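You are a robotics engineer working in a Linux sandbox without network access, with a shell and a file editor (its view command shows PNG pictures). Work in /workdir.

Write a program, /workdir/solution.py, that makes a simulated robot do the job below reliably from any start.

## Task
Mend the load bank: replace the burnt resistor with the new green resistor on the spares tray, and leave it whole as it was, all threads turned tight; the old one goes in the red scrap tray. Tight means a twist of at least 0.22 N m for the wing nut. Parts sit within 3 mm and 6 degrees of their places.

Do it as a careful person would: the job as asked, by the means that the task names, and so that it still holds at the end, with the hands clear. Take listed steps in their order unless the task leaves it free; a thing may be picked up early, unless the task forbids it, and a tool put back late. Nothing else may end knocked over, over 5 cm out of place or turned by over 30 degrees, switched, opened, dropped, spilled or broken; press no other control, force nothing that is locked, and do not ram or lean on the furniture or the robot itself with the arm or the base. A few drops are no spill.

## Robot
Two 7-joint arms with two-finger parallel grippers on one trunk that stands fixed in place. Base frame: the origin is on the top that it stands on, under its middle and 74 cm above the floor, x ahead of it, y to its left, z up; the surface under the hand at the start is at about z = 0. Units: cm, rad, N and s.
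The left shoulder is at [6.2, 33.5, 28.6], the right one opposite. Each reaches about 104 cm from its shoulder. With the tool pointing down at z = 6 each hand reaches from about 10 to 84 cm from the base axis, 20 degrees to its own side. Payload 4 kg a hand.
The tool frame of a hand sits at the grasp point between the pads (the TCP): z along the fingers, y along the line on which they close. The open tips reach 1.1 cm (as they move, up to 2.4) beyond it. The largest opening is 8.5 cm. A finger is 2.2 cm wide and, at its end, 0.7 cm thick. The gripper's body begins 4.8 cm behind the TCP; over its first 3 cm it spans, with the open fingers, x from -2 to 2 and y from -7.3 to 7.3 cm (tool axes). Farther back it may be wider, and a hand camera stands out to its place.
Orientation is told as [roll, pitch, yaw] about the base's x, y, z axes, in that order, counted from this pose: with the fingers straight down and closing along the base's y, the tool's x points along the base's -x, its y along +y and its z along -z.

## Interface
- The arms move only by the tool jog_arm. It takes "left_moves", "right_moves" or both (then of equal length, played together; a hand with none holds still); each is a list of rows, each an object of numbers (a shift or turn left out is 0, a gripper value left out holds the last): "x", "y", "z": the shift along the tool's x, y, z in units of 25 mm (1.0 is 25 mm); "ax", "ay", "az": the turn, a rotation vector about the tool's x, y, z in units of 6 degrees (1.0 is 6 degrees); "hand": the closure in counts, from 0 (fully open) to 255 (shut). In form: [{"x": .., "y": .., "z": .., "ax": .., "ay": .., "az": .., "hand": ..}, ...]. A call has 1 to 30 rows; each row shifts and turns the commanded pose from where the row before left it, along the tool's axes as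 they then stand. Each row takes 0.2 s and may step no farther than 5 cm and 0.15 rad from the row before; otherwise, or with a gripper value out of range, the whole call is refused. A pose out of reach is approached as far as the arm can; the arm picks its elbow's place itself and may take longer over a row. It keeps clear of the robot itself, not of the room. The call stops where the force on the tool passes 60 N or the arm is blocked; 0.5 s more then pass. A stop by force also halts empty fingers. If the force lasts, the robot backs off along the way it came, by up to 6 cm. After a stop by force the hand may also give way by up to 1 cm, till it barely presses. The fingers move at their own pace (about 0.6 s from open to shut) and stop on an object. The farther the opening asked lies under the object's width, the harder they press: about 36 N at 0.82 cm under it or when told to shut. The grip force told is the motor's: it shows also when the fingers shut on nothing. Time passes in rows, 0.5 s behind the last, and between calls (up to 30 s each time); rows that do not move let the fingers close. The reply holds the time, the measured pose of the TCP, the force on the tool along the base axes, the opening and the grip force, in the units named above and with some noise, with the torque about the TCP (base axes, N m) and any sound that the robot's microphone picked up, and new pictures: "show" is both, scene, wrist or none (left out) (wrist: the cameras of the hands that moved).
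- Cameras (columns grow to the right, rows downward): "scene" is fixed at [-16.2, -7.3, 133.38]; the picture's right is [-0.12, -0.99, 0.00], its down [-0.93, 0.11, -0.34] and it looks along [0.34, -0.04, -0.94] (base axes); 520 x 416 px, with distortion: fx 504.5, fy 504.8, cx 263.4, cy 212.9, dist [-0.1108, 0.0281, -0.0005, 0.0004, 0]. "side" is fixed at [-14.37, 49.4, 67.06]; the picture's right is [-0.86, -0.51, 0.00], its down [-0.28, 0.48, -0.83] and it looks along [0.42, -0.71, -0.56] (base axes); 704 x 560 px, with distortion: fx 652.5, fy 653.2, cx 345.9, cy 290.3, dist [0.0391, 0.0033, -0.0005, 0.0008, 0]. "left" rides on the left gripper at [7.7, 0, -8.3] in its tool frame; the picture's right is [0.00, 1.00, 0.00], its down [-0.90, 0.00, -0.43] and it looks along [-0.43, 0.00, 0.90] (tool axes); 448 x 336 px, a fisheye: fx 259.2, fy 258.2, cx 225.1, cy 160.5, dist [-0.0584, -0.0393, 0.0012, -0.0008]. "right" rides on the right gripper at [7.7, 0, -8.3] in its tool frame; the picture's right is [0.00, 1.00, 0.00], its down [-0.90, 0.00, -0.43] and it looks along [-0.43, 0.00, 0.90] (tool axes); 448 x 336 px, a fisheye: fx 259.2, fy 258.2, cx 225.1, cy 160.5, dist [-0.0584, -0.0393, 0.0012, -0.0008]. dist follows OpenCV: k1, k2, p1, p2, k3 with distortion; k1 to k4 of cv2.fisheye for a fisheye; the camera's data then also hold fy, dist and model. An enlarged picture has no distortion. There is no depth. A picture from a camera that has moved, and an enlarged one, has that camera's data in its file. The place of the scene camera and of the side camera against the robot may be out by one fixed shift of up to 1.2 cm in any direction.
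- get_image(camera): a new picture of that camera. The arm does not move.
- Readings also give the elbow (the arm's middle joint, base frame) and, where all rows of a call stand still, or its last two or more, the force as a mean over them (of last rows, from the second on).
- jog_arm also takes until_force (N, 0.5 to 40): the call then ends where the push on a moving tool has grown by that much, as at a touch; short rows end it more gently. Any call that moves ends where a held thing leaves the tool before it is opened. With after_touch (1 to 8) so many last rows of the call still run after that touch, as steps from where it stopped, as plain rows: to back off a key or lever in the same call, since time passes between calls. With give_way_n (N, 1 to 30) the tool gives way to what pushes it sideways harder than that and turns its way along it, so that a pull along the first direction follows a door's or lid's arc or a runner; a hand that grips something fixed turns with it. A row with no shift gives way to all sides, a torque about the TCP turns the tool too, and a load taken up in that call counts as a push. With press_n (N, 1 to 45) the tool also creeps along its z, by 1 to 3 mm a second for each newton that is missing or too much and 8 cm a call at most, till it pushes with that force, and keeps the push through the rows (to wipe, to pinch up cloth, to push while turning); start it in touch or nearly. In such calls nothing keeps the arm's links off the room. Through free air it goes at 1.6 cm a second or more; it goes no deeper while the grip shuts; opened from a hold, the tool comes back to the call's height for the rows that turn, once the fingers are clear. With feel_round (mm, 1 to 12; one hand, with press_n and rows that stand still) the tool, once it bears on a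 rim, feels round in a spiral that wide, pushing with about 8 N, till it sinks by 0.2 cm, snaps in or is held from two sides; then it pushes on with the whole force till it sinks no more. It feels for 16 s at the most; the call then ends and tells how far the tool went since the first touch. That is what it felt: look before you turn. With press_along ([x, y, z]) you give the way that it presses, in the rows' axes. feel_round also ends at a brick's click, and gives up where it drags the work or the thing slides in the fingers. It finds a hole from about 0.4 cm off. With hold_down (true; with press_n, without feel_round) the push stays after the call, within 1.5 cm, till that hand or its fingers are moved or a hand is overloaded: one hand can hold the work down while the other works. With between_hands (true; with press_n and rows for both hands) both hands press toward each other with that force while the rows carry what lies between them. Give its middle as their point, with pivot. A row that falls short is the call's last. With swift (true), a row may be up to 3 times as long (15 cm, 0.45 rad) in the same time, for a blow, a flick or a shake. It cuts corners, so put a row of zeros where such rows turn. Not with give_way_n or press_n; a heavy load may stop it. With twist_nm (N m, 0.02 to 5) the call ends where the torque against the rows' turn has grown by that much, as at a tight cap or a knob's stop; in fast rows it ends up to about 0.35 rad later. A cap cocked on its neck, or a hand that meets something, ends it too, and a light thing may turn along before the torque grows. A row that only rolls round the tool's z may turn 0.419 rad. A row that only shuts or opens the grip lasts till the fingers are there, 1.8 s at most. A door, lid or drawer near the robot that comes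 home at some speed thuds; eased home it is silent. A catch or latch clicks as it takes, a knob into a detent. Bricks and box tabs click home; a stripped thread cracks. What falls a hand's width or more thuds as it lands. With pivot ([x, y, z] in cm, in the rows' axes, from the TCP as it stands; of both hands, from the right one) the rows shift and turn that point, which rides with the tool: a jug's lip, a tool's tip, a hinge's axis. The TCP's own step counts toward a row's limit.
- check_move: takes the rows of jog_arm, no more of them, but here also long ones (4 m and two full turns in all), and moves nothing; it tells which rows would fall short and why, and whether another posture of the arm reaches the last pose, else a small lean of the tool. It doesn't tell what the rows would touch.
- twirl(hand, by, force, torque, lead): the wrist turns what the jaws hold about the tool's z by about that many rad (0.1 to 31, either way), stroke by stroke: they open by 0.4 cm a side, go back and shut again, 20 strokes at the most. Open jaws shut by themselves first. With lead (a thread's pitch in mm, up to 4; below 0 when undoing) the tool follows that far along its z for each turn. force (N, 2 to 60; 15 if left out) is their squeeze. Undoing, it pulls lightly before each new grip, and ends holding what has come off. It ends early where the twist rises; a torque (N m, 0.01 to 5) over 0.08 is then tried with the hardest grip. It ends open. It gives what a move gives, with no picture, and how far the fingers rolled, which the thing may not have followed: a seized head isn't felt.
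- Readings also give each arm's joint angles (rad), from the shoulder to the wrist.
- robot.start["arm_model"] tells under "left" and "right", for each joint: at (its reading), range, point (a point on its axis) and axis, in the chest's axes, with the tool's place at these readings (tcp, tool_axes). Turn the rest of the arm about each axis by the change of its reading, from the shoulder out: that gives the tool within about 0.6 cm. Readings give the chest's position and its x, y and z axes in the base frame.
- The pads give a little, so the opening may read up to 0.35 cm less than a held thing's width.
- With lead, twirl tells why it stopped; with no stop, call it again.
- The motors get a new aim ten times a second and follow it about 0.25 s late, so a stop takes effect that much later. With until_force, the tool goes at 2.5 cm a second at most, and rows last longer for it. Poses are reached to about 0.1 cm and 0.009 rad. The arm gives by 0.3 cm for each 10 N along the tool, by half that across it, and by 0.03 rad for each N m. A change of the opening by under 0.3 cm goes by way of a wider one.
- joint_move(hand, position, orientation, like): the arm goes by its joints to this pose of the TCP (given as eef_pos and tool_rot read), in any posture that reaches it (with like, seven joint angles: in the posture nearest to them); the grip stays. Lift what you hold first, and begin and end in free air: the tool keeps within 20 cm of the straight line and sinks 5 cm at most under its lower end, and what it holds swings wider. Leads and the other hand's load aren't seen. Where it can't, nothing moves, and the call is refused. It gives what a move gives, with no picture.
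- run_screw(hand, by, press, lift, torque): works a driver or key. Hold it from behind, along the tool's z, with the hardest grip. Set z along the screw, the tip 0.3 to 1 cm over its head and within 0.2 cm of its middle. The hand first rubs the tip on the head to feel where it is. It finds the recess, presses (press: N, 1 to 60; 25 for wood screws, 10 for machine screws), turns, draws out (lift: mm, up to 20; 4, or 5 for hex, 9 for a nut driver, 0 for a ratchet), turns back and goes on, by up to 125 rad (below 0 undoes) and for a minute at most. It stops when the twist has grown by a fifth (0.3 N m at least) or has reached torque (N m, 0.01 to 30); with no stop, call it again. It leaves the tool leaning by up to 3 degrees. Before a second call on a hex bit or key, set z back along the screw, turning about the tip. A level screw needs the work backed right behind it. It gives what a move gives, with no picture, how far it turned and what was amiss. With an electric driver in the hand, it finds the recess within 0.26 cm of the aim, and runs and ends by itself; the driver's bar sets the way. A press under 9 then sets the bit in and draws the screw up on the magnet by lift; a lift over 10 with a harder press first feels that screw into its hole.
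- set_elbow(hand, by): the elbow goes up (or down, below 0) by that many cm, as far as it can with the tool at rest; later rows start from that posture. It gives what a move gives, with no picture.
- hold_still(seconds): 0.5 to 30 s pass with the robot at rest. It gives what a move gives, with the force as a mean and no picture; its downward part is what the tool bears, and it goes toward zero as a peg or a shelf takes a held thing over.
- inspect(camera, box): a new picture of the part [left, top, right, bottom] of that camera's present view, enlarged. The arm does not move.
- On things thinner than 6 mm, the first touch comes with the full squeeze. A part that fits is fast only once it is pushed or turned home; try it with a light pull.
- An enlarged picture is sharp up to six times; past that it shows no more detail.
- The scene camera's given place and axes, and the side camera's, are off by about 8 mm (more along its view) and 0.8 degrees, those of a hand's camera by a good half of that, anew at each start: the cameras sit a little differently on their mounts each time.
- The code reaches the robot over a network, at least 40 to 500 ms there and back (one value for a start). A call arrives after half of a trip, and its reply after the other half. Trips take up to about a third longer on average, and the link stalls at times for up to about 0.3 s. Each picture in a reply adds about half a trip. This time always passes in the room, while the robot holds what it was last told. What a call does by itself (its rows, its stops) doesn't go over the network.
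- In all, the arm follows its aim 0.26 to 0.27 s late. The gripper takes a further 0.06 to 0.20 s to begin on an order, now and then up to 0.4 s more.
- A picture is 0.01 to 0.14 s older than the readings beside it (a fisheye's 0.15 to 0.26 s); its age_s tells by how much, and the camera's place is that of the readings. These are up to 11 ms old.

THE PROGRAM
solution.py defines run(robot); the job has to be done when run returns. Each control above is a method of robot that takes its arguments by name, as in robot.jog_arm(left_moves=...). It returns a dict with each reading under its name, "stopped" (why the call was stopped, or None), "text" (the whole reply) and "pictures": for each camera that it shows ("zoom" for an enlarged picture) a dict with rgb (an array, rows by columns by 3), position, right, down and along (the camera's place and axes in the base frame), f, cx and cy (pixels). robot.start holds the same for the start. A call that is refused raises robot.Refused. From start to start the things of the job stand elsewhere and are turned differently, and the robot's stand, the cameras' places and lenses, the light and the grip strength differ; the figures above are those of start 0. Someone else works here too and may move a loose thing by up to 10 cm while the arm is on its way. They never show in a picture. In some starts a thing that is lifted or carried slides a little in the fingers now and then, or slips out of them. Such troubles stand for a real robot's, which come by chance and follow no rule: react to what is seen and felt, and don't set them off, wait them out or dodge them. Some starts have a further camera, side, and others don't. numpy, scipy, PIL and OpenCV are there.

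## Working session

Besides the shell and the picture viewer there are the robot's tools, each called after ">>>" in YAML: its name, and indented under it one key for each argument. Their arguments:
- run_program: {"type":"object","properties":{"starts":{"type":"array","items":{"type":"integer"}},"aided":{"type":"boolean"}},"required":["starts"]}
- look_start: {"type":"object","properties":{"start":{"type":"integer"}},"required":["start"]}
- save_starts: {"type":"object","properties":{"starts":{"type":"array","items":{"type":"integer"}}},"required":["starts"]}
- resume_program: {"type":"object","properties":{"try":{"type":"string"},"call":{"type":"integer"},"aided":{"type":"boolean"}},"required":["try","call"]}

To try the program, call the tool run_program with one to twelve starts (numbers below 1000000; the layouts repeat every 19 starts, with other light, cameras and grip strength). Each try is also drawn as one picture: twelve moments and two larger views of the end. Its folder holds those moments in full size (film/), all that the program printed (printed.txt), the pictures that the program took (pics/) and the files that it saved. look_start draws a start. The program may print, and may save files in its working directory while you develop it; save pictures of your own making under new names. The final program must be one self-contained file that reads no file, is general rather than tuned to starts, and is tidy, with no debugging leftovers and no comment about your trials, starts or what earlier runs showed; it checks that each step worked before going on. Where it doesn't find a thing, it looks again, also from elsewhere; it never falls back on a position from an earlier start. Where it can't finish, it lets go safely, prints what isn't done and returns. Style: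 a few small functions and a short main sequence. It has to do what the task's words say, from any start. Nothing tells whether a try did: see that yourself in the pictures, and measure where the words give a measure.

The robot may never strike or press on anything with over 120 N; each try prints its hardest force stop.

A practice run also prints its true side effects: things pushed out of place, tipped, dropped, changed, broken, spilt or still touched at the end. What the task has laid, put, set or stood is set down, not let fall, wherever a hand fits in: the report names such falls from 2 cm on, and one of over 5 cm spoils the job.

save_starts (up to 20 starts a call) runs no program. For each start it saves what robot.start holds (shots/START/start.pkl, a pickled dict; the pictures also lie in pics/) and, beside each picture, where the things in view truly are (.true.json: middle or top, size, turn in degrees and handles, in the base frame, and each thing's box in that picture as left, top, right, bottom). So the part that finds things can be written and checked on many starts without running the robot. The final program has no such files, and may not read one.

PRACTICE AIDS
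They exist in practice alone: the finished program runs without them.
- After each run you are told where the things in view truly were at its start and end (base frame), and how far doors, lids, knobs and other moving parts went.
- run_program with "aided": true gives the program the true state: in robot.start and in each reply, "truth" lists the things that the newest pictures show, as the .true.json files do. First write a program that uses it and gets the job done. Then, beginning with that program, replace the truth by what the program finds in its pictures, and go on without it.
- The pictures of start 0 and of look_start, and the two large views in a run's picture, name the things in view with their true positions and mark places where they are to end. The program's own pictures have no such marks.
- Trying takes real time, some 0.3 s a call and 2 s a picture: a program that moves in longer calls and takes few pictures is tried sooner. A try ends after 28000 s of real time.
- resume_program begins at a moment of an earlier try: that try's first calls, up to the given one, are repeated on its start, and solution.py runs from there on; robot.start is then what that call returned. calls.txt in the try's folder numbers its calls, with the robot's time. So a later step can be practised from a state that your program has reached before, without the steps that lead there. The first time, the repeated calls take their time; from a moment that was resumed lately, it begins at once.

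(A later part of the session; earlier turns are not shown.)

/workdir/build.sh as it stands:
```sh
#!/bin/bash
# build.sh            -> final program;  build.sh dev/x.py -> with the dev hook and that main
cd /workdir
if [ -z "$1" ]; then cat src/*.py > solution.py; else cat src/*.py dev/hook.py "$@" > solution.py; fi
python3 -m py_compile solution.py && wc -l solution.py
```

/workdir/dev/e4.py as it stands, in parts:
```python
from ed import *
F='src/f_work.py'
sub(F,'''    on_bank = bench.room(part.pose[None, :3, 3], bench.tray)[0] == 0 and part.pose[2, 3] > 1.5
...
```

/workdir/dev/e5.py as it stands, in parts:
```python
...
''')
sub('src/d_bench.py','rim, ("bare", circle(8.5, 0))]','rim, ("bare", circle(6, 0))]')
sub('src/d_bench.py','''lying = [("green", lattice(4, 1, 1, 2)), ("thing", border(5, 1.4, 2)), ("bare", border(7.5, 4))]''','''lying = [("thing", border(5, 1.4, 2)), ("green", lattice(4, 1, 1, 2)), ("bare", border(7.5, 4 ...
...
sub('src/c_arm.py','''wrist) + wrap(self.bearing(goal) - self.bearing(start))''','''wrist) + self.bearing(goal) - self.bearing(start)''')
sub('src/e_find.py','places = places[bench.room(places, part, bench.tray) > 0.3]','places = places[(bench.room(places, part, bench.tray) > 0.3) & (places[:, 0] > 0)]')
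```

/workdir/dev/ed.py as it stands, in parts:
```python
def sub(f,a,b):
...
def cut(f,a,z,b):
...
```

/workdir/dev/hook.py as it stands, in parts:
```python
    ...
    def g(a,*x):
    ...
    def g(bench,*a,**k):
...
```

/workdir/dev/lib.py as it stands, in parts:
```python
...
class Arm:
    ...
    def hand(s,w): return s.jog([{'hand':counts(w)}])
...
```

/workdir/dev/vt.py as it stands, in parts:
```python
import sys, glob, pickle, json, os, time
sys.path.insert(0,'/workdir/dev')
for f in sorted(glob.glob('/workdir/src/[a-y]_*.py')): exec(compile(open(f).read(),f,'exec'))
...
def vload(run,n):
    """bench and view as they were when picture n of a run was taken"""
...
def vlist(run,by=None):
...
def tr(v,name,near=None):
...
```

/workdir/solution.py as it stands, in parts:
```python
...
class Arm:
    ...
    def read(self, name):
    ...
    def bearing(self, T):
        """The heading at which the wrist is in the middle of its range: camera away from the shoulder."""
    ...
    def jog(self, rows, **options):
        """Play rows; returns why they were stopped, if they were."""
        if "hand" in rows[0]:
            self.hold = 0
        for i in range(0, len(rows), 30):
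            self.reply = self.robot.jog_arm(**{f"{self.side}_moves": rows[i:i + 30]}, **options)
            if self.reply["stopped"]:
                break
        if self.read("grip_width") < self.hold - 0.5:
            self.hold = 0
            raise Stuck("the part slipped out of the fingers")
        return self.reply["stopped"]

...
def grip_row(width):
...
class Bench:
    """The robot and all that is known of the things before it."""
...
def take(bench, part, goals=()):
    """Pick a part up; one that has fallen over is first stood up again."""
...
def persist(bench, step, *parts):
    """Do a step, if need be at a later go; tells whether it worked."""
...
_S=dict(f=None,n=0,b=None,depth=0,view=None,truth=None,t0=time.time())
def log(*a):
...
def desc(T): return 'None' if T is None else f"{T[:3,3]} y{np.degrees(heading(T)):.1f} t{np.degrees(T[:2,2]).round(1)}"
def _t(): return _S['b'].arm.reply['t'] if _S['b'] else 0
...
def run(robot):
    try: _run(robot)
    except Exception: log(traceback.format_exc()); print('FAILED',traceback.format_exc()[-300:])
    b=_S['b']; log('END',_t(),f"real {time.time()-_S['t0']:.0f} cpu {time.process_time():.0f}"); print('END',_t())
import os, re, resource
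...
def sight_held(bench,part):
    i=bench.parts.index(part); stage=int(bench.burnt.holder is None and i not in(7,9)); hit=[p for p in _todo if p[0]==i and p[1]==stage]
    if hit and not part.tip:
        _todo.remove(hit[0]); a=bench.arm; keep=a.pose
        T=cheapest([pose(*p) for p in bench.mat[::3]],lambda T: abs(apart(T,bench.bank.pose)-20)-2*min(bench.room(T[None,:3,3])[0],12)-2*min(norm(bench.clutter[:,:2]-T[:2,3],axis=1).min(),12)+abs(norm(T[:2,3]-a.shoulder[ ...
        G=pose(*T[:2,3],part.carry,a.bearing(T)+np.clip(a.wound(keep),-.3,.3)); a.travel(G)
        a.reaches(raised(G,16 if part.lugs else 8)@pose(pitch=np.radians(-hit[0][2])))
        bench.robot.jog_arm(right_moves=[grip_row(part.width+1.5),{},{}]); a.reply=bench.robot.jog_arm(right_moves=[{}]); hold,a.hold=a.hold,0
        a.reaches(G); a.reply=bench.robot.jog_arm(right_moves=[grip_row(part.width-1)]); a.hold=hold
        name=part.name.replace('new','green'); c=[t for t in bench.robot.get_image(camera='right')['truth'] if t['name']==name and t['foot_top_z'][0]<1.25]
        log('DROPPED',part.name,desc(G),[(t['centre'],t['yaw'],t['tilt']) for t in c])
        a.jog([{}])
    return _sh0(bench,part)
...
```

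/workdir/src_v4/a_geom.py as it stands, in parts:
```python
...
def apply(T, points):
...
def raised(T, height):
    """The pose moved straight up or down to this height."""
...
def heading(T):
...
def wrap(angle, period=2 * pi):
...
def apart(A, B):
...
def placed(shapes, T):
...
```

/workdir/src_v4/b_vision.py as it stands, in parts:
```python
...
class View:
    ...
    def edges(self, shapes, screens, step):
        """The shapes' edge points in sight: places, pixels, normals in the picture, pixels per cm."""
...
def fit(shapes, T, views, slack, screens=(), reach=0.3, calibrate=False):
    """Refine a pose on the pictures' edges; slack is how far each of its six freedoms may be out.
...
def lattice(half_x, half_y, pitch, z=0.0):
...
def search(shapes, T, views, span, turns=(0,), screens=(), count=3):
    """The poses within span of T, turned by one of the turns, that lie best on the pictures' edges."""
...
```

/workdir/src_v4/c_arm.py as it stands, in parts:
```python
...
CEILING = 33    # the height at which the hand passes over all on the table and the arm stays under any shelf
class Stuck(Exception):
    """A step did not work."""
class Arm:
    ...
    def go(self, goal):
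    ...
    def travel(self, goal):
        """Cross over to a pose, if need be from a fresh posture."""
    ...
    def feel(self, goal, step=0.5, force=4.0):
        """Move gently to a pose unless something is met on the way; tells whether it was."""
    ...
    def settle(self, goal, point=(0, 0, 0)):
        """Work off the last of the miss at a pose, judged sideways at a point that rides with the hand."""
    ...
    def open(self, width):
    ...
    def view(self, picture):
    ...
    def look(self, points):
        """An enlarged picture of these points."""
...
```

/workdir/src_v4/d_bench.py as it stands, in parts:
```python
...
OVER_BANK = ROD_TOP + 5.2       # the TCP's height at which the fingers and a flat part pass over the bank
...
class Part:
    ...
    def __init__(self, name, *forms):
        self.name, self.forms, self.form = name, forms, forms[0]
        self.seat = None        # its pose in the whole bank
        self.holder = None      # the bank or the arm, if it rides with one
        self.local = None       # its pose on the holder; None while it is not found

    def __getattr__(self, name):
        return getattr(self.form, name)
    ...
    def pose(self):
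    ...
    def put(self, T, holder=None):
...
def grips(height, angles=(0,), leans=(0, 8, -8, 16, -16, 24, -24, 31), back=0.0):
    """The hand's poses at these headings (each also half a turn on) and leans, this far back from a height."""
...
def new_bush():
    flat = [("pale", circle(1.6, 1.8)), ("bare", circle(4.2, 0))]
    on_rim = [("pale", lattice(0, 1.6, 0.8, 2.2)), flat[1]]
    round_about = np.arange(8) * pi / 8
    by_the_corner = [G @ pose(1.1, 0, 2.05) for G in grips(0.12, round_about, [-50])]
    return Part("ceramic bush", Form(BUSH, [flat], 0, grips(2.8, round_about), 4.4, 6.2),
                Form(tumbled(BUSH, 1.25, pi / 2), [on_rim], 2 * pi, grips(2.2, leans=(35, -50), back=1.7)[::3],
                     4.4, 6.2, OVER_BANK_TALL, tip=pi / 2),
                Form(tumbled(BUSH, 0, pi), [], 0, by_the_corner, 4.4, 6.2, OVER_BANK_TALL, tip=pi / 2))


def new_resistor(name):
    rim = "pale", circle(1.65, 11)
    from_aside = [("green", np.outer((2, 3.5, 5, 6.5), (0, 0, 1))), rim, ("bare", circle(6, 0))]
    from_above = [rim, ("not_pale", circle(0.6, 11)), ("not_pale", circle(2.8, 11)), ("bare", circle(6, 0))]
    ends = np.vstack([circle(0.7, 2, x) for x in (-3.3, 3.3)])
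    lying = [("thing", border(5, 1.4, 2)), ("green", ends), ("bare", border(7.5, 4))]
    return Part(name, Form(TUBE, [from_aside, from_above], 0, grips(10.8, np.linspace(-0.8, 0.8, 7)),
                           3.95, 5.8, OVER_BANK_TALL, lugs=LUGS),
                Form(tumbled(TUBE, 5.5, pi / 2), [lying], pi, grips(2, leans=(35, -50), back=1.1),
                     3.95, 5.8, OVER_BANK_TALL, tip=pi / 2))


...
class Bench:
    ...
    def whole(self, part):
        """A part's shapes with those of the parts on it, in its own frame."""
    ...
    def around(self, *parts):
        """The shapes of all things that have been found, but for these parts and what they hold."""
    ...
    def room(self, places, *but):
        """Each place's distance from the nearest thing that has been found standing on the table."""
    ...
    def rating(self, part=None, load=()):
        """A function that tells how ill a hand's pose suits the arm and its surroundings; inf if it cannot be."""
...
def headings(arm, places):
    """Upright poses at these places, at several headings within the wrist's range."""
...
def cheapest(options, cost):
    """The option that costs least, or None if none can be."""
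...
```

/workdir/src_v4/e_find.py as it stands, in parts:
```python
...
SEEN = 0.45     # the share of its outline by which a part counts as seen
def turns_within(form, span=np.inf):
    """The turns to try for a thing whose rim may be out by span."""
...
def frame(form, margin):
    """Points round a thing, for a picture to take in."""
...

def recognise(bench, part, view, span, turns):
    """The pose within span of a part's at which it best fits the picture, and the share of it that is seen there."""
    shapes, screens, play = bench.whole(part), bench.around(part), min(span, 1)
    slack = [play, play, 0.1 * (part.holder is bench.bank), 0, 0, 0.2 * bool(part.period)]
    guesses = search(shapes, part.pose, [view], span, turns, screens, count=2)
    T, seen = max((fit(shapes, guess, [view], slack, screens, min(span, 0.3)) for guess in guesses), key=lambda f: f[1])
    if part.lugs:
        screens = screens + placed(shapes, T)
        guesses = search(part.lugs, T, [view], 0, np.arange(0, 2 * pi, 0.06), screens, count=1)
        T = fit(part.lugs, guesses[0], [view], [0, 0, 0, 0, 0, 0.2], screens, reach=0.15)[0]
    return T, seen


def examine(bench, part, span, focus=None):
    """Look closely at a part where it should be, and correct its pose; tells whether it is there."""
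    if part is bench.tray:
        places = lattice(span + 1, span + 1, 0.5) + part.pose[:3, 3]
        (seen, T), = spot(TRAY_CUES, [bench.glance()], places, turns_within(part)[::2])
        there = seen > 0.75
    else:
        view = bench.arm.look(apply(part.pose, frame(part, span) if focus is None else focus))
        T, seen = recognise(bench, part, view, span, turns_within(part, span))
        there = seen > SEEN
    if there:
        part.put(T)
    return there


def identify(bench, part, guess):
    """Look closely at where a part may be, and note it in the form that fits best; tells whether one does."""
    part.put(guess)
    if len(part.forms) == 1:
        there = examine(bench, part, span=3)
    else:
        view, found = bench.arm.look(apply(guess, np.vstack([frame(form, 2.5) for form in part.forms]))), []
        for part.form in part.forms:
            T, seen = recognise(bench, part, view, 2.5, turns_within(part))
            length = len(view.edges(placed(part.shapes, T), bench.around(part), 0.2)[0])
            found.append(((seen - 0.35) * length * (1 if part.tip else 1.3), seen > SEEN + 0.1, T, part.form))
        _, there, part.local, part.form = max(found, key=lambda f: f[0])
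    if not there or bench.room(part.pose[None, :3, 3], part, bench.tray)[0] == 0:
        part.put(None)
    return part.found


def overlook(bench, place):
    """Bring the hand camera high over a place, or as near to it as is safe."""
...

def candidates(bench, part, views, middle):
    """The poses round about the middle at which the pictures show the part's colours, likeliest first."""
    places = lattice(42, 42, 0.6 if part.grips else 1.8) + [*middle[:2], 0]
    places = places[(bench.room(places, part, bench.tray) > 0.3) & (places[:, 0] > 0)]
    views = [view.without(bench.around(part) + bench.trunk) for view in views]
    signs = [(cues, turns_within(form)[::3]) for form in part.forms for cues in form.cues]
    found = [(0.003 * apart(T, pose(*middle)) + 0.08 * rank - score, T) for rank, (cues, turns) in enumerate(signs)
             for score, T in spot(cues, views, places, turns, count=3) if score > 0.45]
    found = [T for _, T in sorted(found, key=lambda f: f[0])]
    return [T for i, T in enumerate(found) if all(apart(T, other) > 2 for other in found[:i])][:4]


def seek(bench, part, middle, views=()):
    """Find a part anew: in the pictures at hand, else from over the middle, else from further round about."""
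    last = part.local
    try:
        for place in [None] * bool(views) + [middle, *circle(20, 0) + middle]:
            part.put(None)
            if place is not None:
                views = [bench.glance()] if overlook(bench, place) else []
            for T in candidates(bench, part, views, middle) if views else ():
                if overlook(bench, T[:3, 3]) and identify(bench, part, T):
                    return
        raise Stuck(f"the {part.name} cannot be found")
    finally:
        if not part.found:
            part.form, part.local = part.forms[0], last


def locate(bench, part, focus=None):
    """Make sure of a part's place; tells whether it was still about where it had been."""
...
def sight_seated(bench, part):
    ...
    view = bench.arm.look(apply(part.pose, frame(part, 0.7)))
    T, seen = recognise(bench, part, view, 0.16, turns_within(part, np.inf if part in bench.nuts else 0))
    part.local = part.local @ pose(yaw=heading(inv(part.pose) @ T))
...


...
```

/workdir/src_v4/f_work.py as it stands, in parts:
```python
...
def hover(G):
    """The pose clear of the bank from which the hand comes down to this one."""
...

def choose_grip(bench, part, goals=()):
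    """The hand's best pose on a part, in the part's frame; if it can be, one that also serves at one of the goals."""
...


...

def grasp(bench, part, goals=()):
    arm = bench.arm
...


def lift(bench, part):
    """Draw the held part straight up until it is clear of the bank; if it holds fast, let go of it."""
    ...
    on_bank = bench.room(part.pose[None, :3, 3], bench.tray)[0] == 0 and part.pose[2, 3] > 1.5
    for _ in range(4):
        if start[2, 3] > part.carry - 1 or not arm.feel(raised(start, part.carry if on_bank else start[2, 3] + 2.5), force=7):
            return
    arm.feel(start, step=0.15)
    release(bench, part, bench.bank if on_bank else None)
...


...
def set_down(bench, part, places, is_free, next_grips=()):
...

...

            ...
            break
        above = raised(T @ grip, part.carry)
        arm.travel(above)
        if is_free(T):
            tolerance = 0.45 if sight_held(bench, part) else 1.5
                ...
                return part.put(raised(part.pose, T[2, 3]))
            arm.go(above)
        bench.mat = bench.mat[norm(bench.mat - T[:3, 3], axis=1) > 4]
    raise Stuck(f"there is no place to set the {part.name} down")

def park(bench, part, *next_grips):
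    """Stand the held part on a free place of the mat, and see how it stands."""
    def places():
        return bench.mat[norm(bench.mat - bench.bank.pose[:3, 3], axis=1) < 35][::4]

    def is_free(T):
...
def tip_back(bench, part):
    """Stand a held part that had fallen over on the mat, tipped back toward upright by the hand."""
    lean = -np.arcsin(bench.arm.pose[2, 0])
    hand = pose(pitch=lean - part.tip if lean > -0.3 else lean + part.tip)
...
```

```bash
cd /workdir && cat > /tmp/e1.py <<'E'
import sys; sys.path.insert(0,'/workdir/dev')
from ed import *
f='src/e_find.py'
cut(f,'def recognise(','def examine(','''def recognise(bench, part, views, span, turns):
    """The pose within span of a part's at which it best fits the pictures, and the share of it that is seen there."""
    shapes, screens, play = bench.whole(part), bench.around(part), min(span, 1)
    slack = [play, play, 0.1 * (part.holder is bench.bank), 0, 0, 0.2 * bool(part.period)]
    guesses = search(shapes, part.pose, views, span, turns, screens, count=2)
    T, seen = max((fit(shapes, guess, views, slack, screens, min(span, 0.3)) for guess in guesses), key=lambda f: f[1])
    if part.lugs:
        screens = screens + placed(shapes, T)
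        guesses = search(part.lugs, T, views, 0, np.arange(0, 2 * pi, 0.02), screens, count=1)
        T = fit(part.lugs, guesses[0], views, [0, 0, 0, 0, 0, 0.2], screens, reach=0.15)[0]
    return T, seen


''')
sub(f,'recognise(bench, part, view, span, turns_within(part, span))','recognise(bench, part, [view], span, turns_within(part, span))')
sub(f,'recognise(bench, part, view, 0.16,','recognise(bench, part, [view], 0.16,')
cut(f,'def identify(','def candidates(','''def overlook(bench, place, views=()):
    """Bring the hand camera high over a place, or as near to it as is safe, and away from where it took these views."""
    arm, rate = bench.arm, bench.rating()

    def cost(G):
        nearness = sum(max(12 - apart(G @ arm.camera, view.told), 0) for view in views)
        return rate(G) + 0.2 * norm(G[:2, 3] - place[:2]) + nearness

    goal = cheapest(headings(arm, lattice(24, 24, 6, CEILING) + [*place[:2], 0]), cost)
    if goal is not None:
        arm.travel(goal)
    return goal is not None


def likeness(bench, part, views):
    """How well the pictures bear a part out in its present form, lying flat or propped up; whether it is seen, and its pose."""
    screens = bench.around(part)
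    flat = recognise(bench, part, views, 2.5, turns_within(part))
    propped = fit(part.shapes, flat[0], views, [1, 1, 2, 0.3, 0.3, 0.2], screens, reach=0.8)
    T, seen = propped if propped[1] > flat[1] + 0.15 else flat
    length = sum(len(view.edges(placed(part.shapes, T), screens, 0.2)[0]) for view in views)
    return (seen - 0.35) * length, seen > SEEN + 0.05, T


def identify(bench, part, guess):
    """Look closely at where a part may be, and note it in the form that fits best; tells whether one does."""
    part.put(None)
    if not overlook(bench, guess[:3, 3]):
        return False
    if part.grips:
        points = apply(guess, np.vstack([frame(form, 2.5) for form in part.forms]))
        views, found = [bench.arm.look(points)], []
        overlook(bench, guess[:3, 3], views)
        views.append(bench.arm.look(points))
        part.put(guess)
        for part.form in part.forms:
            found.append((*likeness(bench, part, views), part.form))
        _, there, part.local, part.form = max(found, key=lambda f: f[0])
    else:
        part.put(guess)
        there = examine(bench, part, span=3)
    if not there or bench.room(part.pose[None, :3, 3], part, bench.tray)[0] == 0:
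        part.put(None)
    return part.found


''')
sub(f,'''                if overlook(bench, T[:3, 3]) and identify(bench, part, T):''','''                if identify(bench, part, T):''')
f='src/d_bench.py'
sub(f,'''        self.local = None       # its pose on the holder; None while it is not found
''','''        self.local = None       # its pose on the holder; None while it is not found
        self.missed = []        # the grips that have failed where it is now
''')
sub(f,'grips(2.2, leans=(35, -50), back=1.7)[::3]','grips(2.2, leans=(35, -50), back=1.7)[::3] + grips(3.4, leans=[0])')
sub(f,'grips(2, leans=(35, -50), back=1.1)','grips(2, leans=(35, -50, 0), back=1.1)')
f='src/f_work.py'
cut(f,'def choose_grip(','def grasp(','''def can_tip(part, grip):
    """Whether the hand leans enough in this grip to tip a fallen part back."""
    return part.tip < 1.2 or grip[2, 2] < 0.9


def choose_grip(bench, part, goals=()):
    """The hand's best pose on a part, in the part's frame; if it can be, one that also serves at one of the goals."""
    rate, goals = bench.rating(part), () if part.tip else goals

    def cost(grip):
        drawbacks = sum(grip is other for other in part.missed) + (not can_tip(part, grip))
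        return rate(part.pose @ grip) + min([rate(T @ grip) for T in goals] + [100]) + 15 * drawbacks

    grip = cheapest(part.grips, cost)
    if grip is None:
        raise Stuck(f"the hand cannot get at the {part.name}")
    return grip


def approach(bench, part, goals=()):
    """Bring the open fingers round a part, where a look from above has just shown it."""
    arm = bench.arm
    for _ in range(5):
        arm.open(part.opening)
        grip, before = choose_grip(bench, part, goals), part.pose
        part.missed.append(grip)
        if apart(arm.pose, before @ grip) > 0.5 or arm.pose[2, 3] > OVER_BANK:
            arm.travel(hover(before @ grip))
        if not locate(bench, part) or abs(wrap(heading(part.pose) - heading(before))) > 0.5:
            part.missed.clear()
        elif arm.feel(part.pose @ grip):
            arm.go(hover(arm.pose))
        else:
            part.missed.clear()
            return arm.settle(part.pose @ grip)
    raise Stuck(f"the fingers do not get round the {part.name}")


''')
sub(f,'''        above = raised(T @ grip, part.carry)
        arm.travel(above)
        if is_free(T):''','''        above, bench.mat = raised(T @ grip, part.carry), bench.mat[norm(bench.mat - T[:3, 3], axis=1) > 4]
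        arm.travel(above)
        if is_free(T):''')
sub(f,'''            arm.go(above)
        bench.mat = bench.mat[norm(bench.mat - T[:3, 3], axis=1) > 4]
''','''            arm.go(above)
''')
sub(f,'''        return bench.mat[norm(bench.mat - bench.bank.pose[:3, 3], axis=1) < 35][::4]
''','''        to_bank, to_shoulder = (norm((bench.mat - p)[:, :2], axis=1) for p in (bench.bank.pose[:3, 3], bench.arm.shoulder))
        return bench.mat[(to_bank < 35) & (to_shoulder > 20)][::4]
''')
sub(f,'''    """Stand a held part that had fallen over on the mat, tipped back toward upright by the hand."""
''','''    """Set a held part that had fallen over on the mat, tipped back toward upright, or else handier for that."""
    if not can_tip(part, inv(part.local)):
        return park(bench, part, inv(part.local) @ pose(pitch=0.6))
''')
sub(f,'''    for _ in range(4):
        grasp(bench, part, goals)
        lift(bench, part)
        if not part.tip:''','''    for _ in range(6):
        grasp(bench, part, goals)
        lift(bench, part)
        if not part.tip:''')
sub(f,'> 0.07:','> 0.08:')
E
python3 /tmp/e1.py && cat > dev/t35.py <<'E'
from vt import *
import time
# lug heading after installation against truth
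for r in sorted(glob.glob('/workdir/runs/02[01]_start*')):
    r=os.path.basename(r)
    for n in vlist(r,['sight_seated']):
        b,v=vload(r,n)
        if b.spare.holder is b.bank and b.bush.holder is not b.bank:
            t=time.time(); T,s=recognise(b,b.spare,[v],0.16,[0]); g=tr(v,'green resistor',T[:3,3]+[0,0,5.5]); k=tr(v,'load bank base')
            print(r,n,f"{np.degrees(heading(inv(b.spare.pose)@T)):.1f} true {wrap(g['yaw']-k['yaw'],90):.0f} seen {s:.2f} {time.time()-t:.1f}s")
E
OMP_NUM_THREADS=1 python3 dev/t35.py
```

```text
020_start83 48 -0.1 true 0 seen 0.80 4.1s
020_start85 48 -0.9 true -1 seen 0.72 3.2s
020_start92 48 0.3 true 1 seen 0.89 3.3sTraceback (most recent call last):
  File "/workdir/dev/t35.py", line 10, in <module>
    print(r,n,f"{np.degrees(heading(inv(b.spare.pose)@T)):.1f} true {wrap(g['yaw']-k['yaw'],90):.0f} seen {s:.2f} {time.time()-t:.1f}s")
                                                                          ~^^^^^^^
TypeError: 'NoneType' object is not subscriptable
```

```bash
cd /workdir && sed -i "s/^            print(r,n/            if g and k: print(r,n/" dev/t35.py && OMP_NUM_THREADS=1 python3 dev/t35.py
```

```text
020_start83 48 -0.1 true 0 seen 0.80 3.5s
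020_start85 48 -0.9 true -1 seen 0.72 3.4s
020_start92 48 0.3 true 1 seen 0.89 3.0s
021_start76 48 0.4 true 1 seen 0.84 3.1s
021_start77 50 1.3 true 1 seen 0.76 4.2s
021_start77 54 -0.5 true -1 seen 0.80 4.2s
021_start78 48 0.4 true 1 seen 0.86 2.9s
021_start79 48 0.1 true 0 seen 0.81 3.3s
021_start88 48 0.0 true 1 seen 0.83 2.7s
021_start91 48 -0.0 true -1 seen 0.73 3.6s
```

```bash
cd /workdir && cat > dev/gym.py <<'E'
import os, resource
CYCLES=8
def _truth(bench,part):
    name=part.name.replace('new','green'); R=bench.robot.get_image(camera='scene')['truth']+bench.robot.get_image(camera='right')['truth']
    c={str(t['centre']):t for t in R if t['name']==name and t['foot_top_z'][0]<(1.25 if part is bench.bush else 2.3 if part.lugs else 99)}
    return [(t['centre'],t['yaw'],t['tilt']) for t in c.values()]
def _slip(bench,part,rows):
    a=bench.arm; hold,a.hold=a.hold,0
    rows=[dict(rows[0],**grip_row(part.width+1.0))]+rows[1:]
    a.reply=bench.robot.jog_arm(right_moves=rows+[{}]); a.reply=bench.robot.jog_arm(right_moves=[grip_row(part.width-1)]); 
    if a.read('grip_width')>hold-0.5: log('NOT DROPPED'); a.hold=hold; return
    bench.robot.hold_still(seconds=2); log('DROPPED',part.name,_S['mode'],desc(a.pose),_truth(bench,part)); a.hold=hold; a.jog([{}])
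_lower0=lower
def lower(bench,part,T,entry):
    if _S.get('mode')=='A' and _S.get('armed'):
        _S['armed']=0; a=bench.arm; G=T@inv(part.local); z=_rng.uniform(G[2,3]+4,a.pose[2,3]); a.go(raised(G,z)); _slip(bench,part,a.rows(raised(G,z-1.4),.5))
    return _lower0(bench,part,T,entry)
def exercise(bench,part):
    take(bench,part); a=bench.arm
    if _S['armed'] and _S['mode']!='A':
        _S['armed']=0; here=raised(a.pose,part.carry); a.go(here)
        above=raised(bench.bank.pose@part.seat,part.carry); above=pose(*above[:3,3],a.bearing(above)+_rng.uniform(-1.2,1.2))@pose(-4,2.5)
        if _S['mode']=='C': a.travel(pose(z=.5)@above); _slip(bench,part,a.rows(above,.2))
        else:
            rows=a.rows(above); k=_rng.integers(0,max(len(rows)-2,1)); a.jog(rows[:k]) if k else 0; _slip(bench,part,rows[k:k+3])
    park(bench,part)
def run(robot):
    global _rng
    _rng=np.random.default_rng(int(os.getcwd().split('start')[-1]))
    try:
        bench=Bench(robot); first,second=bench.nuts
        for s in [(survey,),(set_aside,first),(set_aside,second),(set_aside,bench.bar),(set_aside,bench.bush)]:
            assert persist(bench,*s)
        todo=[bench.bar,bench.bush,first,bench.spare]; _rng.shuffle(todo)
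        for k in range(CYCLES):
            if not todo: break
            part=todo.pop(0); _S['mode']=str(_rng.choice(list('ABC'),p=[.55,.45,0] if part.lugs else [.45,.35,.2])); _S['armed']=1; t=_t()
            ok=persist(bench,exercise,part); log('CYCLE',part.name,_S['mode'],'OK' if ok else 'FAIL',round(_t()-t),_truth(bench,part)); print('CYCLE',part.name,_S['mode'],ok)
            if ok: todo.append(part)
            else:
                persist(bench,withdraw); part.put(None)
                if part is first: todo.append(second)
        persist(bench,withdraw)
    except Exception: log(traceback.format_exc()); print('FAILED',traceback.format_exc()[-300:])
    log('END',_t(),f"real {time.time()-_S['t0']:.0f} cpu {time.process_time():.0f}",'MEM',resource.getrusage(0).ru_maxrss//1024)
E
./build.sh dev/gym.py; python3 -m pyflakes solution.py 2>/dev/null | head; rm -rf runs/00* runs/01[0-6]*; df -h /workdir | tail -1
```

```text
1463 solution.py
/dev/vda        252G  3.4G   78G   5% /
```

>>> run_program:
  starts: [100,102,107,108,110,114]
  aided: true

```text
start 100: the program ran to its end; ended at 2463 s after 819 calls; force stops 0; side effects: bank bar was dropped, not set down; bank resistor1 was dropped, not set down; picture: runs/022_start100/film.png
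truly, at the start (base frame, cm): load bank base middle [26.8, -5.0, 8.4], turned -67.0 degrees; ceramic bush middle [25.2, -1.1, 2.2], turned -67.0 degrees; green resistor middle [24.5, -1.4, 7.9], turned -67.0 degrees; ceramic bush middle [25.2, -1.1, 13.6], turned -67.0 degrees; ceramic bush middle [28.5, -8.8, 2.2], turned -67.0 degrees; green resistor middle [28.5, -23.9, 5.5], turned 172.0 degrees; ceramic bush middle [28.5, -8.8, 13.6], turned -67.0 degrees; clamp bar middle [26.8, -5.0, 15.0], turned -67.0 degrees; wing nut middle [25.2, -1.1, 16.4], turned -67.0 degrees; wing nut middle [28.5, -8.8, 16.4], turned -67.0 degrees; burnt resistor middle [27.8, -9.1, 7.9], turned -67.0 degrees; red scrap tray inside top [25.8, 17.8, 0.5], turned -112.0 degrees; load bank leaflet middle [53.0, -11.0, 13.3], turned -90.0 degrees; green banana plug middle [47.2, 14.6, 1.2], turned -90.0 degrees; green banana plug middle [47.2, 18.6, 1.2], turned -90.0 degrees; red scrap tray middle [25.8, 17.8, 1.8], turned -112.0 degrees
truly, at the end (base frame, cm): load bank base middle [26.8, -5.0, 8.4], turned -67.0 degrees; ceramic bush middle [25.2, -1.1, 2.2], turned -67.0 degrees; green resistor middle [24.5, -1.4, 7.9], turned -67.0 degrees; ceramic bush middle [25.2, -1.1, 13.6], turned -67.0 degrees; ceramic bush middle [28.5, -8.8, 2.2], turned -67.0 degrees; green resistor middle [33.1, 8.5, 5.5], turned -34.0 degrees; ceramic bush middle [20.7, -7.8, 1.6], turned -150.0 degrees; clamp bar middle [7.8, 24.4, 0.5], turned -152.0 degrees; wing nut middle [16.5, 2.5, 0.9], turned 66.0 degrees; wing nut middle [24.2, -11.2, 2.2], turned 61.0 degrees; burnt resistor middle [27.8, -9.1, 7.9], turned -67.0 degrees; red scrap tray inside top [25.8, 17.8, 0.5], turned -112.0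 degrees; grey t-shirt middle [40.9, 51.0, 2.9]; spares tray middle [24.2, -34.2, 1.1], turned -91.0 degrees; load bank leaflet middle [53.0, -11.0, 13.3], turned -90.0 degrees; red banana plug middle [47.2, 33.8, 1.2], turned -90.0 degrees
exercise: the part slipped out of the fingers
exercise: the fingers do not hold the ceramic bush
CYCLE ceramic bush A True
exercise: the part slipped out of the fingers
exercise: the wing nut cannot be found
exercise: the hand cannot get at the wing nut
exercise: the hand cannot get at the wing nut
CYCLE wing nut C False
exercise: the part slipped out of the fingers
CYCLE new resistor B True
exercise: the part slipped out of the fingers
CYCLE clamp bar A True
exercise: the part slipped out of the fingers
exercise: the hand cannot get at the ceramic bush
exercise: the hand cannot get at the ceramic bush
exercise: the hand cannot get at the ceramic bush
CYCLE ceramic bush A False
exercise: the part slipped out of the fingers
exercise: the hand cannot get at the wing nut
exercise: the hand cannot get at the wing nut
exercise: the hand cannot get at the wing nut
CYCLE wing nut B False
exercise: the part slipped out of the fingers
CYCLE new resistor A True
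exercise: the part slipped out of the fingers
exercise: the clamp bar cannot be found
exercise: the hand cannot get at the clamp bar
exercise: the hand cannot get at the clamp bar
CYCLE clamp bar B False

start 102: the program ran to its end; ended at 2578 s after 901 calls; force stops 0; side effects: none; picture: runs/022_start102/film.png
truly, at the start (base frame, cm): load bank base middle [16.6, -12.6, 8.4], turned -120.0 degrees; ceramic bush middle [18.7, -9.0, 2.2], turned -120.0 degrees; green resistor middle [18.0, -8.6, 7.9], turned -120.0 degrees; ceramic bush middle [18.7, -9.0, 13.6], turned -120.0 degrees; ceramic bush middle [14.5, -16.3, 2.2], turned -120.0 degrees; green resistor middle [24.6, -28.5, 5.5], turned 118.0 degrees; ceramic bush middle [14.5, -16.3, 13.6], turned -120.0 degrees; clamp bar middle [16.6, -12.6, 15.0], turned -120.0 degrees; wing nut middle [18.7, -9.0, 16.4], turned -120.0 degrees; wing nut middle [14.5, -16.3, 16.4], turned -120.0 degrees; burnt resistor middle [13.9, -15.9, 7.9], turned -120.0 degrees; red scrap tray inside top [23.8, 11.5, 0.5], turned -102.0 degrees; load bank leaflet middle [53.0, -16.0, 13.3], turned -90.0 degrees; blue banana plug middle [47.2, -53.2, 1.2], turned -90.0 degrees; white banana plug middle [47.2, -56.8, 1.2], turned -90.0 degrees; blue banana plug middle [47.2, -49.2, 1.2], turned -90.0 degrees
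truly, at the end (base frame, cm): load bank base middle [16.6, -12.6, 8.4], turned -120.0 degrees; ceramic bush middle [18.6, -8.9, 2.2], turned -121.0 degrees; green resistor middle [18.0, -8.5, 7.9], turned -122.0 degrees; ceramic bush middle [18.6, -8.9, 13.6], turned -122.0 degrees; ceramic bush middle [14.4, -16.3, 2.2], turned -120.0 degrees; green resistor middle [19.8, -16.7, 3.7], turned 24.0 degrees; ceramic bush middle [31.1, -13.6, 0.9], turned 164.0 degrees; clamp bar middle [35.4, -14.8, 0.5], turned -103.0 degrees; wing nut middle [24.2, -18.8, 0.9], turned -89.0 degrees; wing nut middle [10.7, 11.0, 0.7], turned -89.0 degrees; burnt resistor middle [13.7, -16.0, 7.9], turned -120.0 degrees; red scrap tray inside top [23.8, 11.5, 0.5], turned -102.0 degrees; grey t-shirt middle [40.9, 46.0, 2.9]; red scrap tray middle [23.8, 11.5, 1.8], turned -102.0 degrees; red banana plug middle [47.2, 28.8, 1.2], turned -90.0 degrees; red banana plug middle [47.2, 24.8, 1.2], turned -90.0 degrees
exercise: the part slipped out of the fingers
CYCLE wing nut A True
exercise: the part slipped out of the fingers
exercise: the arm does not reach [44. 13. 23.]
exercise: the arm does not reach [44. 13. 23.]
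exercise: the hand cannot get at the new resistor
CYCLE new resistor A False
exercise: the fingers do not hold the ceramic bush
exercise: the part slipped out of the fingers
exercise: the part slipped out of the fingers
exercise: the hand cannot get at the ceramic bush
CYCLE ceramic bush B False
exercise: the fingers do not get round the clamp bar
exercise: the fingers do not get round the clamp bar
exercise: the fingers do not get round the clamp bar
exercise: the fingers do not get round the clamp bar
CYCLE clamp bar A False
exercise: the part slipped out of the fingers
exercise: the arm does not reach [13. -3. 23.]
exercise: the arm does not reach [11. 10.  2.]
exercise: the arm does not reach [11. 10.  2.]
CYCLE wing nut A False
exercise: the part slipped out of the fingers
CYCLE wing nut A True
exercise: the part slipped out of the fingers
exercise: the fingers do not get round the wing nut
exercise: the fingers do not get round the wing nut
exercise: the fingers do not get round the wing nut
CYCLE wing nut B False

start 107: the program ran to its end; ended at 1461 s after 595 calls; force stops 0; side effects: bank bar was dropped, not set down; bank resistor1 was dropped, not set down; picture: runs/022_start107/film.png
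truly, at the start (base frame, cm): load bank base middle [53.7, -59.7, 8.4], turned 4.0 degrees; ceramic bush middle [49.5, -60.0, 2.2], turned 4.0 degrees; green resistor middle [49.5, -60.7, 7.9], turned 4.0 degrees; ceramic bush middle [49.5, -60.0, 13.6], turned 4.0 degrees; ceramic bush middle [57.9, -59.4, 2.2], turned 4.0 degrees; green resistor middle [64.4, -74.8, 5.5], turned 25.0 degrees; ceramic bush middle [57.9, -59.4, 13.6], turned 4.0 degrees; clamp bar middle [53.7, -59.7, 15.0], turned 4.0 degrees; wing nut middle [49.5, -60.0, 16.4], turned 4.0 degrees; wing nut middle [57.9, -59.4, 16.4], turned 4.0 degrees; burnt resistor middle [57.9, -60.1, 7.9], turned 4.0 degrees; red scrap tray inside top [45.0, -36.7, 0.5], turned -24.0 degrees; red patch lead middle [57.2, -3.9, 0.8]; red banana plug middle [48.4, -9.9, 1.2], turned -45.0 degrees; red banana plug middle [51.2, -12.7, 1.2], turned -45.0 degrees; black patch lead middle [62.6, -9.3, 0.8]
truly, at the end (base frame, cm): load bank base middle [53.7, -59.7, 8.4], turned 4.0 degrees; ceramic bush middle [49.5, -60.0, 2.2], turned 4.0 degrees; green resistor middle [49.5, -60.7, 7.9], turned 4.0 degrees; ceramic bush middle [49.5, -60.0, 13.6], turned 4.0 degrees; ceramic bush middle [57.9, -59.4, 2.2], turned 4.0 degrees; green resistor middle [60.4, -43.4, 5.5], turned 79.0 degrees; ceramic bush middle [44.5, -70.5, 0.9], turned -3.0 degrees; clamp bar middle [62.5, -75.1, 0.5], turned -37.0 degrees; wing nut middle [50.5, -69.1, 0.9], turned 95.0 degrees; wing nut middle [55.1, -49.6, 0.9], turned 162.0 degrees; burnt resistor middle [57.9, -60.1, 7.9], turned 4.0 degrees; red scrap tray inside top [45.0, -36.7, 0.5], turned -24.0 degrees; load bank leaflet middle [84.1, -37.5, 13.3], turned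 -45.0 degrees; red scrap tray middle [45.0, -36.7, 1.8], turned -24.0 degrees; green banana plug middle [61.9, -23.5, 1.2], turned -45.0 degrees; green banana plug middle [59.1, -20.6, 1.2], turned -45.0 degrees
exercise: the part slipped out of the fingers
CYCLE wing nut B True
exercise: the part slipped out of the fingers
CYCLE ceramic bush B True
exercise: the part slipped out of the fingers
CYCLE clamp bar A True
exercise: the part slipped out of the fingers
CYCLE new resistor A True
exercise: the part slipped out of the fingers
CYCLE wing nut A True
exercise: the part slipped out of the fingers
CYCLE ceramic bush A True
exercise: the part slipped out of the fingers
CYCLE clamp bar B True
exercise: the part slipped out of the fingers
CYCLE new resistor A True

start 108: the program ran to its end; ended at 1587 s after 628 calls; force stops 0; side effects: none; picture: runs/022_start108/film.png
truly, at the start (base frame, cm): load bank base middle [24.4, 4.8, 8.4], turned -144.0 degrees; ceramic bush middle [27.8, 7.3, 2.2], turned -144.0 degrees; green resistor middle [27.4, 7.9, 7.9], turned -144.0 degrees; ceramic bush middle [27.8, 7.3, 13.6], turned -144.0 degrees; ceramic bush middle [21.0, 2.4, 2.2], turned -144.0 degrees; green resistor middle [20.4, -12.4, 5.5], turned 107.0 degrees; ceramic bush middle [21.0, 2.4, 13.6], turned -144.0 degrees; clamp bar middle [24.4, 4.8, 15.0], turned -144.0 degrees; wing nut middle [27.8, 7.3, 16.4], turned -144.0 degrees; wing nut middle [21.0, 2.4, 16.4], turned -144.0 degrees; burnt resistor middle [20.6, 2.9, 7.9], turned -144.0 degrees; red scrap tray inside top [23.5, 27.3, 0.5], turned -111.0 degrees; load bank leaflet middle [53.0, -1.0, 13.3], turned -90.0 degrees; red banana plug middle [47.2, 43.8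, 1.2], turned -90.0 degrees; red banana plug middle [47.2, 39.8, 1.2], turned -90.0 degrees; red patch lead middle [57.7, 41.8, 0.8]
truly, at the end (base frame, cm): load bank base middle [24.4, 4.8, 8.4], turned -144.0 degrees; ceramic bush middle [27.8, 7.3, 2.2], turned -144.0 degrees; green resistor middle [27.4, 7.8, 7.9], turned -144.0 degrees; ceramic bush middle [27.8, 7.3, 13.6], turned -144.0 degrees; ceramic bush middle [21.0, 2.3, 2.2], turned -144.0 degrees; green resistor middle [17.6, -12.7, 5.5], turned 2.0 degrees; ceramic bush middle [13.2, 12.4, 0.9], turned -102.0 degrees; clamp bar middle [12.2, 8.6, 1.1], turned -151.0 degrees; wing nut middle [29.5, -6.0, 0.9], turned -131.0 degrees; wing nut middle [35.5, -7.6, 0.9], turned -47.0 degrees; burnt resistor middle [20.6, 2.9, 7.9], turned -144.0 degrees; red scrap tray inside top [23.5, 27.3, 0.5], turned -111.0 degrees; load bank leaflet middle [53.0, -1.0, 13.3], turned -90.0 degrees; grey t-shirt middle [40.9, 61.0, 2.9]; red banana plug middle [47.2, 43.8, 1.2], turned -90.0 degrees; red banana plug middle [47.2, 39.8, 1.2], turned -90.0 degrees
exercise: the part slipped out of the fingers
CYCLE clamp bar A True
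exercise: the part slipped out of the fingers
CYCLE ceramic bush A True
exercise: the part slipped out of the fingers
CYCLE new resistor A True
exercise: the part slipped out of the fingers
CYCLE wing nut A True
exercise: the part slipped out of the fingers
exercise: the arm does not reach [15. 26. 33.]
exercise: the hand cannot get at the clamp bar
exercise: the hand cannot get at the clamp bar
CYCLE clamp bar B False
exercise: the part slipped out of the fingers
exercise: the arm does not reach [ 0. 18. 23.]
exercise: the arm does not reach [ 0. 18. 23.]
exercise: the arm does not reach [ 0. 18. 23.]
CYCLE ceramic bush A False
exercise: the part slipped out of the fingers
CYCLE new resistor A True
exercise: the part slipped out of the fingers
CYCLE wing nut A True

start 110: the program ran to its end; ended at 1303 s after 589 calls; force stops 0; side effects: bank resistor1 was dropped, not set down; bank bar was dropped, not set down; picture: runs/022_start110/film.png
truly, at the start (base frame, cm): load bank base middle [13.4, -6.8, 8.4], turned -82.0 degrees; ceramic bush middle [12.9, -2.7, 2.2], turned -82.0 degrees; green resistor middle [12.2, -2.8, 7.9], turned -82.0 degrees; ceramic bush middle [12.9, -2.7, 13.6], turned -82.0 degrees; ceramic bush middle [14.0, -11.0, 2.2], turned -82.0 degrees; green resistor middle [31.2, -10.6, 5.5], turned -48.0 degrees; ceramic bush middle [14.0, -11.0, 13.6], turned -82.0 degrees; clamp bar middle [13.4, -6.8, 15.0], turned -82.0 degrees; wing nut middle [12.9, -2.7, 16.4], turned -82.0 degrees; wing nut middle [14.0, -11.0, 16.4], turned -82.0 degrees; burnt resistor middle [13.3, -11.1, 7.9], turned -82.0 degrees; red scrap tray inside top [17.7, 17.4, 0.5], turned -111.0 degrees; load bank leaflet middle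 [53.6, -11.2, 13.3], turned -91.0 degrees; green banana plug middle [47.2, 14.6, 1.2], turned -90.0 degrees; green banana plug middle [47.2, 18.6, 1.2], turned -90.0 degrees; black banana plug middle [47.2, 22.2, 1.2], turned -90.0 degrees
truly, at the end (base frame, cm): 
exercise: the part slipped out of the fingers
CYCLE new resistor B True
exercise: the part slipped out of the fingers
exercise: the fingers do not hold the ceramic bush
CYCLE ceramic bush A True
exercise: the hand cannot get at the wing nut
exercise: the hand cannot get at the wing nut
exercise: the hand cannot get at the wing nut
exercise: the hand cannot get at the wing nut
CYCLE wing nut A False
exercise: the part slipped out of the fingers
exercise: the hand cannot get at the clamp bar
exercise: the hand cannot get at the clamp bar
exercise: the hand cannot get at the clamp bar
CYCLE clamp bar B False
exercise: the part slipped out of the fingers
CYCLE new resistor A True
exercise: the part slipped out of the fingers
CYCLE ceramic bush A True
exercise: the hand cannot get at the wing nut
exercise: the hand cannot get at the wing nut
exercise: the hand cannot get at the wing nut
exercise: the hand cannot get at the wing nut
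CYCLE wing nut B False
exercise: the part slipped out of the fingers
CYCLE new resistor B True

start 114: the program ran to its end; ended at 1278 s after 587 calls; force stops 0; side effects: bank resistor1 was dropped, not set down; bank bar was dropped, not set down; picture: runs/022_start114/film.png
truly, at the start (base frame, cm): load bank base middle [27.6, -13.7, 8.4], turned -99.0 degrees; ceramic bush middle [28.3, -9.5, 2.2], turned -99.0 degrees; green resistor middle [27.6, -9.4, 7.9], turned -99.0 degrees; ceramic bush middle [28.3, -9.5, 13.6], turned -99.0 degrees; ceramic bush middle [27.0, -17.8, 2.2], turned -99.0 degrees; green resistor middle [12.4, -42.9, 5.5], turned -81.0 degrees; ceramic bush middle [27.0, -17.8, 13.6], turned -99.0 degrees; clamp bar middle [27.6, -13.7, 15.0], turned -99.0 degrees; wing nut middle [28.3, -9.5, 16.4], turned -99.0 degrees; wing nut middle [27.0, -17.8, 16.4], turned -99.0 degrees; burnt resistor middle [26.3, -17.7, 7.9], turned -99.0 degrees; red scrap tray inside top [21.6, 17.3, 0.5], turned -80.0 degrees; load bank leaflet middle [48.3, -10.9, 13.3], turned -91.0 degrees; green patch lead middle [52.7, 16.6, 0.8]; blue banana plug middle [42.2, -44.2, 1.2], turned -90.0 degrees; blue banana plug middle [42.2, -48.2, 1.2], turned -90.0 degrees
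truly, at the end (base frame, cm): load bank base middle [27.7, -13.7, 8.4], turned -99.0 degrees; ceramic bush middle [28.3, -9.5, 2.2], turned -99.0 degrees; green resistor middle [27.6, -9.4, 7.9], turned -99.0 degrees; ceramic bush middle [28.3, -9.5, 13.6], turned -99.0 degrees; ceramic bush middle [27.0, -17.8, 2.2], turned -99.0 degrees; green resistor middle [28.7, -44.9, 5.5], turned -102.0 degrees; ceramic bush middle [7.6, 10.1, 0.9], turned 145.0 degrees; clamp bar middle [19.7, -7.9, 1.3], turned -39.0 degrees; wing nut middle [27.9, 0.0, 0.9], turned 102.0 degrees; wing nut middle [15.4, -8.5, 0.9], turned -132.0 degrees; burnt resistor middle [26.3, -17.7, 7.9], turned -99.0 degrees; red scrap tray inside top [21.6, 17.3, 0.5], turned -80.0 degrees; grey t-shirt middle [35.9, 51.0, 2.9]; blue banana plug middle [42.2, -44.2, 1.2], turned -90.0 degrees; blue banana plug middle [42.2, -48.2, 1.2], turned -90.0 degrees; yellow banana plug middle [42.3, -40.6, 1.2], turned -90.0 degrees
exercise: the part slipped out of the fingers
exercise: the arm does not reach [-4. 17. 23.]
exercise: the arm does not reach [-1. 21. 23.]
exercise: the arm does not reach [-4. 17. 23.]
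CYCLE ceramic bush A False
exercise: the part slipped out of the fingers
CYCLE new resistor B True
exercise: the hand cannot get at the wing nut
exercise: the hand cannot get at the wing nut
exercise: the hand cannot get at the wing nut
exercise: the hand cannot get at the wing nut
CYCLE wing nut A False
exercise: the part slipped out of the fingers
exercise: the hand cannot get at the clamp bar
exercise: the hand cannot get at the clamp bar
exercise: the hand cannot get at the clamp bar
CYCLE clamp bar B False
exercise: the part slipped out of the fingers
CYCLE new resistor A True
exercise: the hand cannot get at the wing nut
exercise: the hand cannot get at the wing nut
exercise: the hand cannot get at the wing nut
exercise: the hand cannot get at the wing nut
CYCLE wing nut B False
exercise: the part slipped out of the fingers
CYCLE new resistor A True
exercise: the part slipped out of the fingers
CYCLE new resistor B True
```

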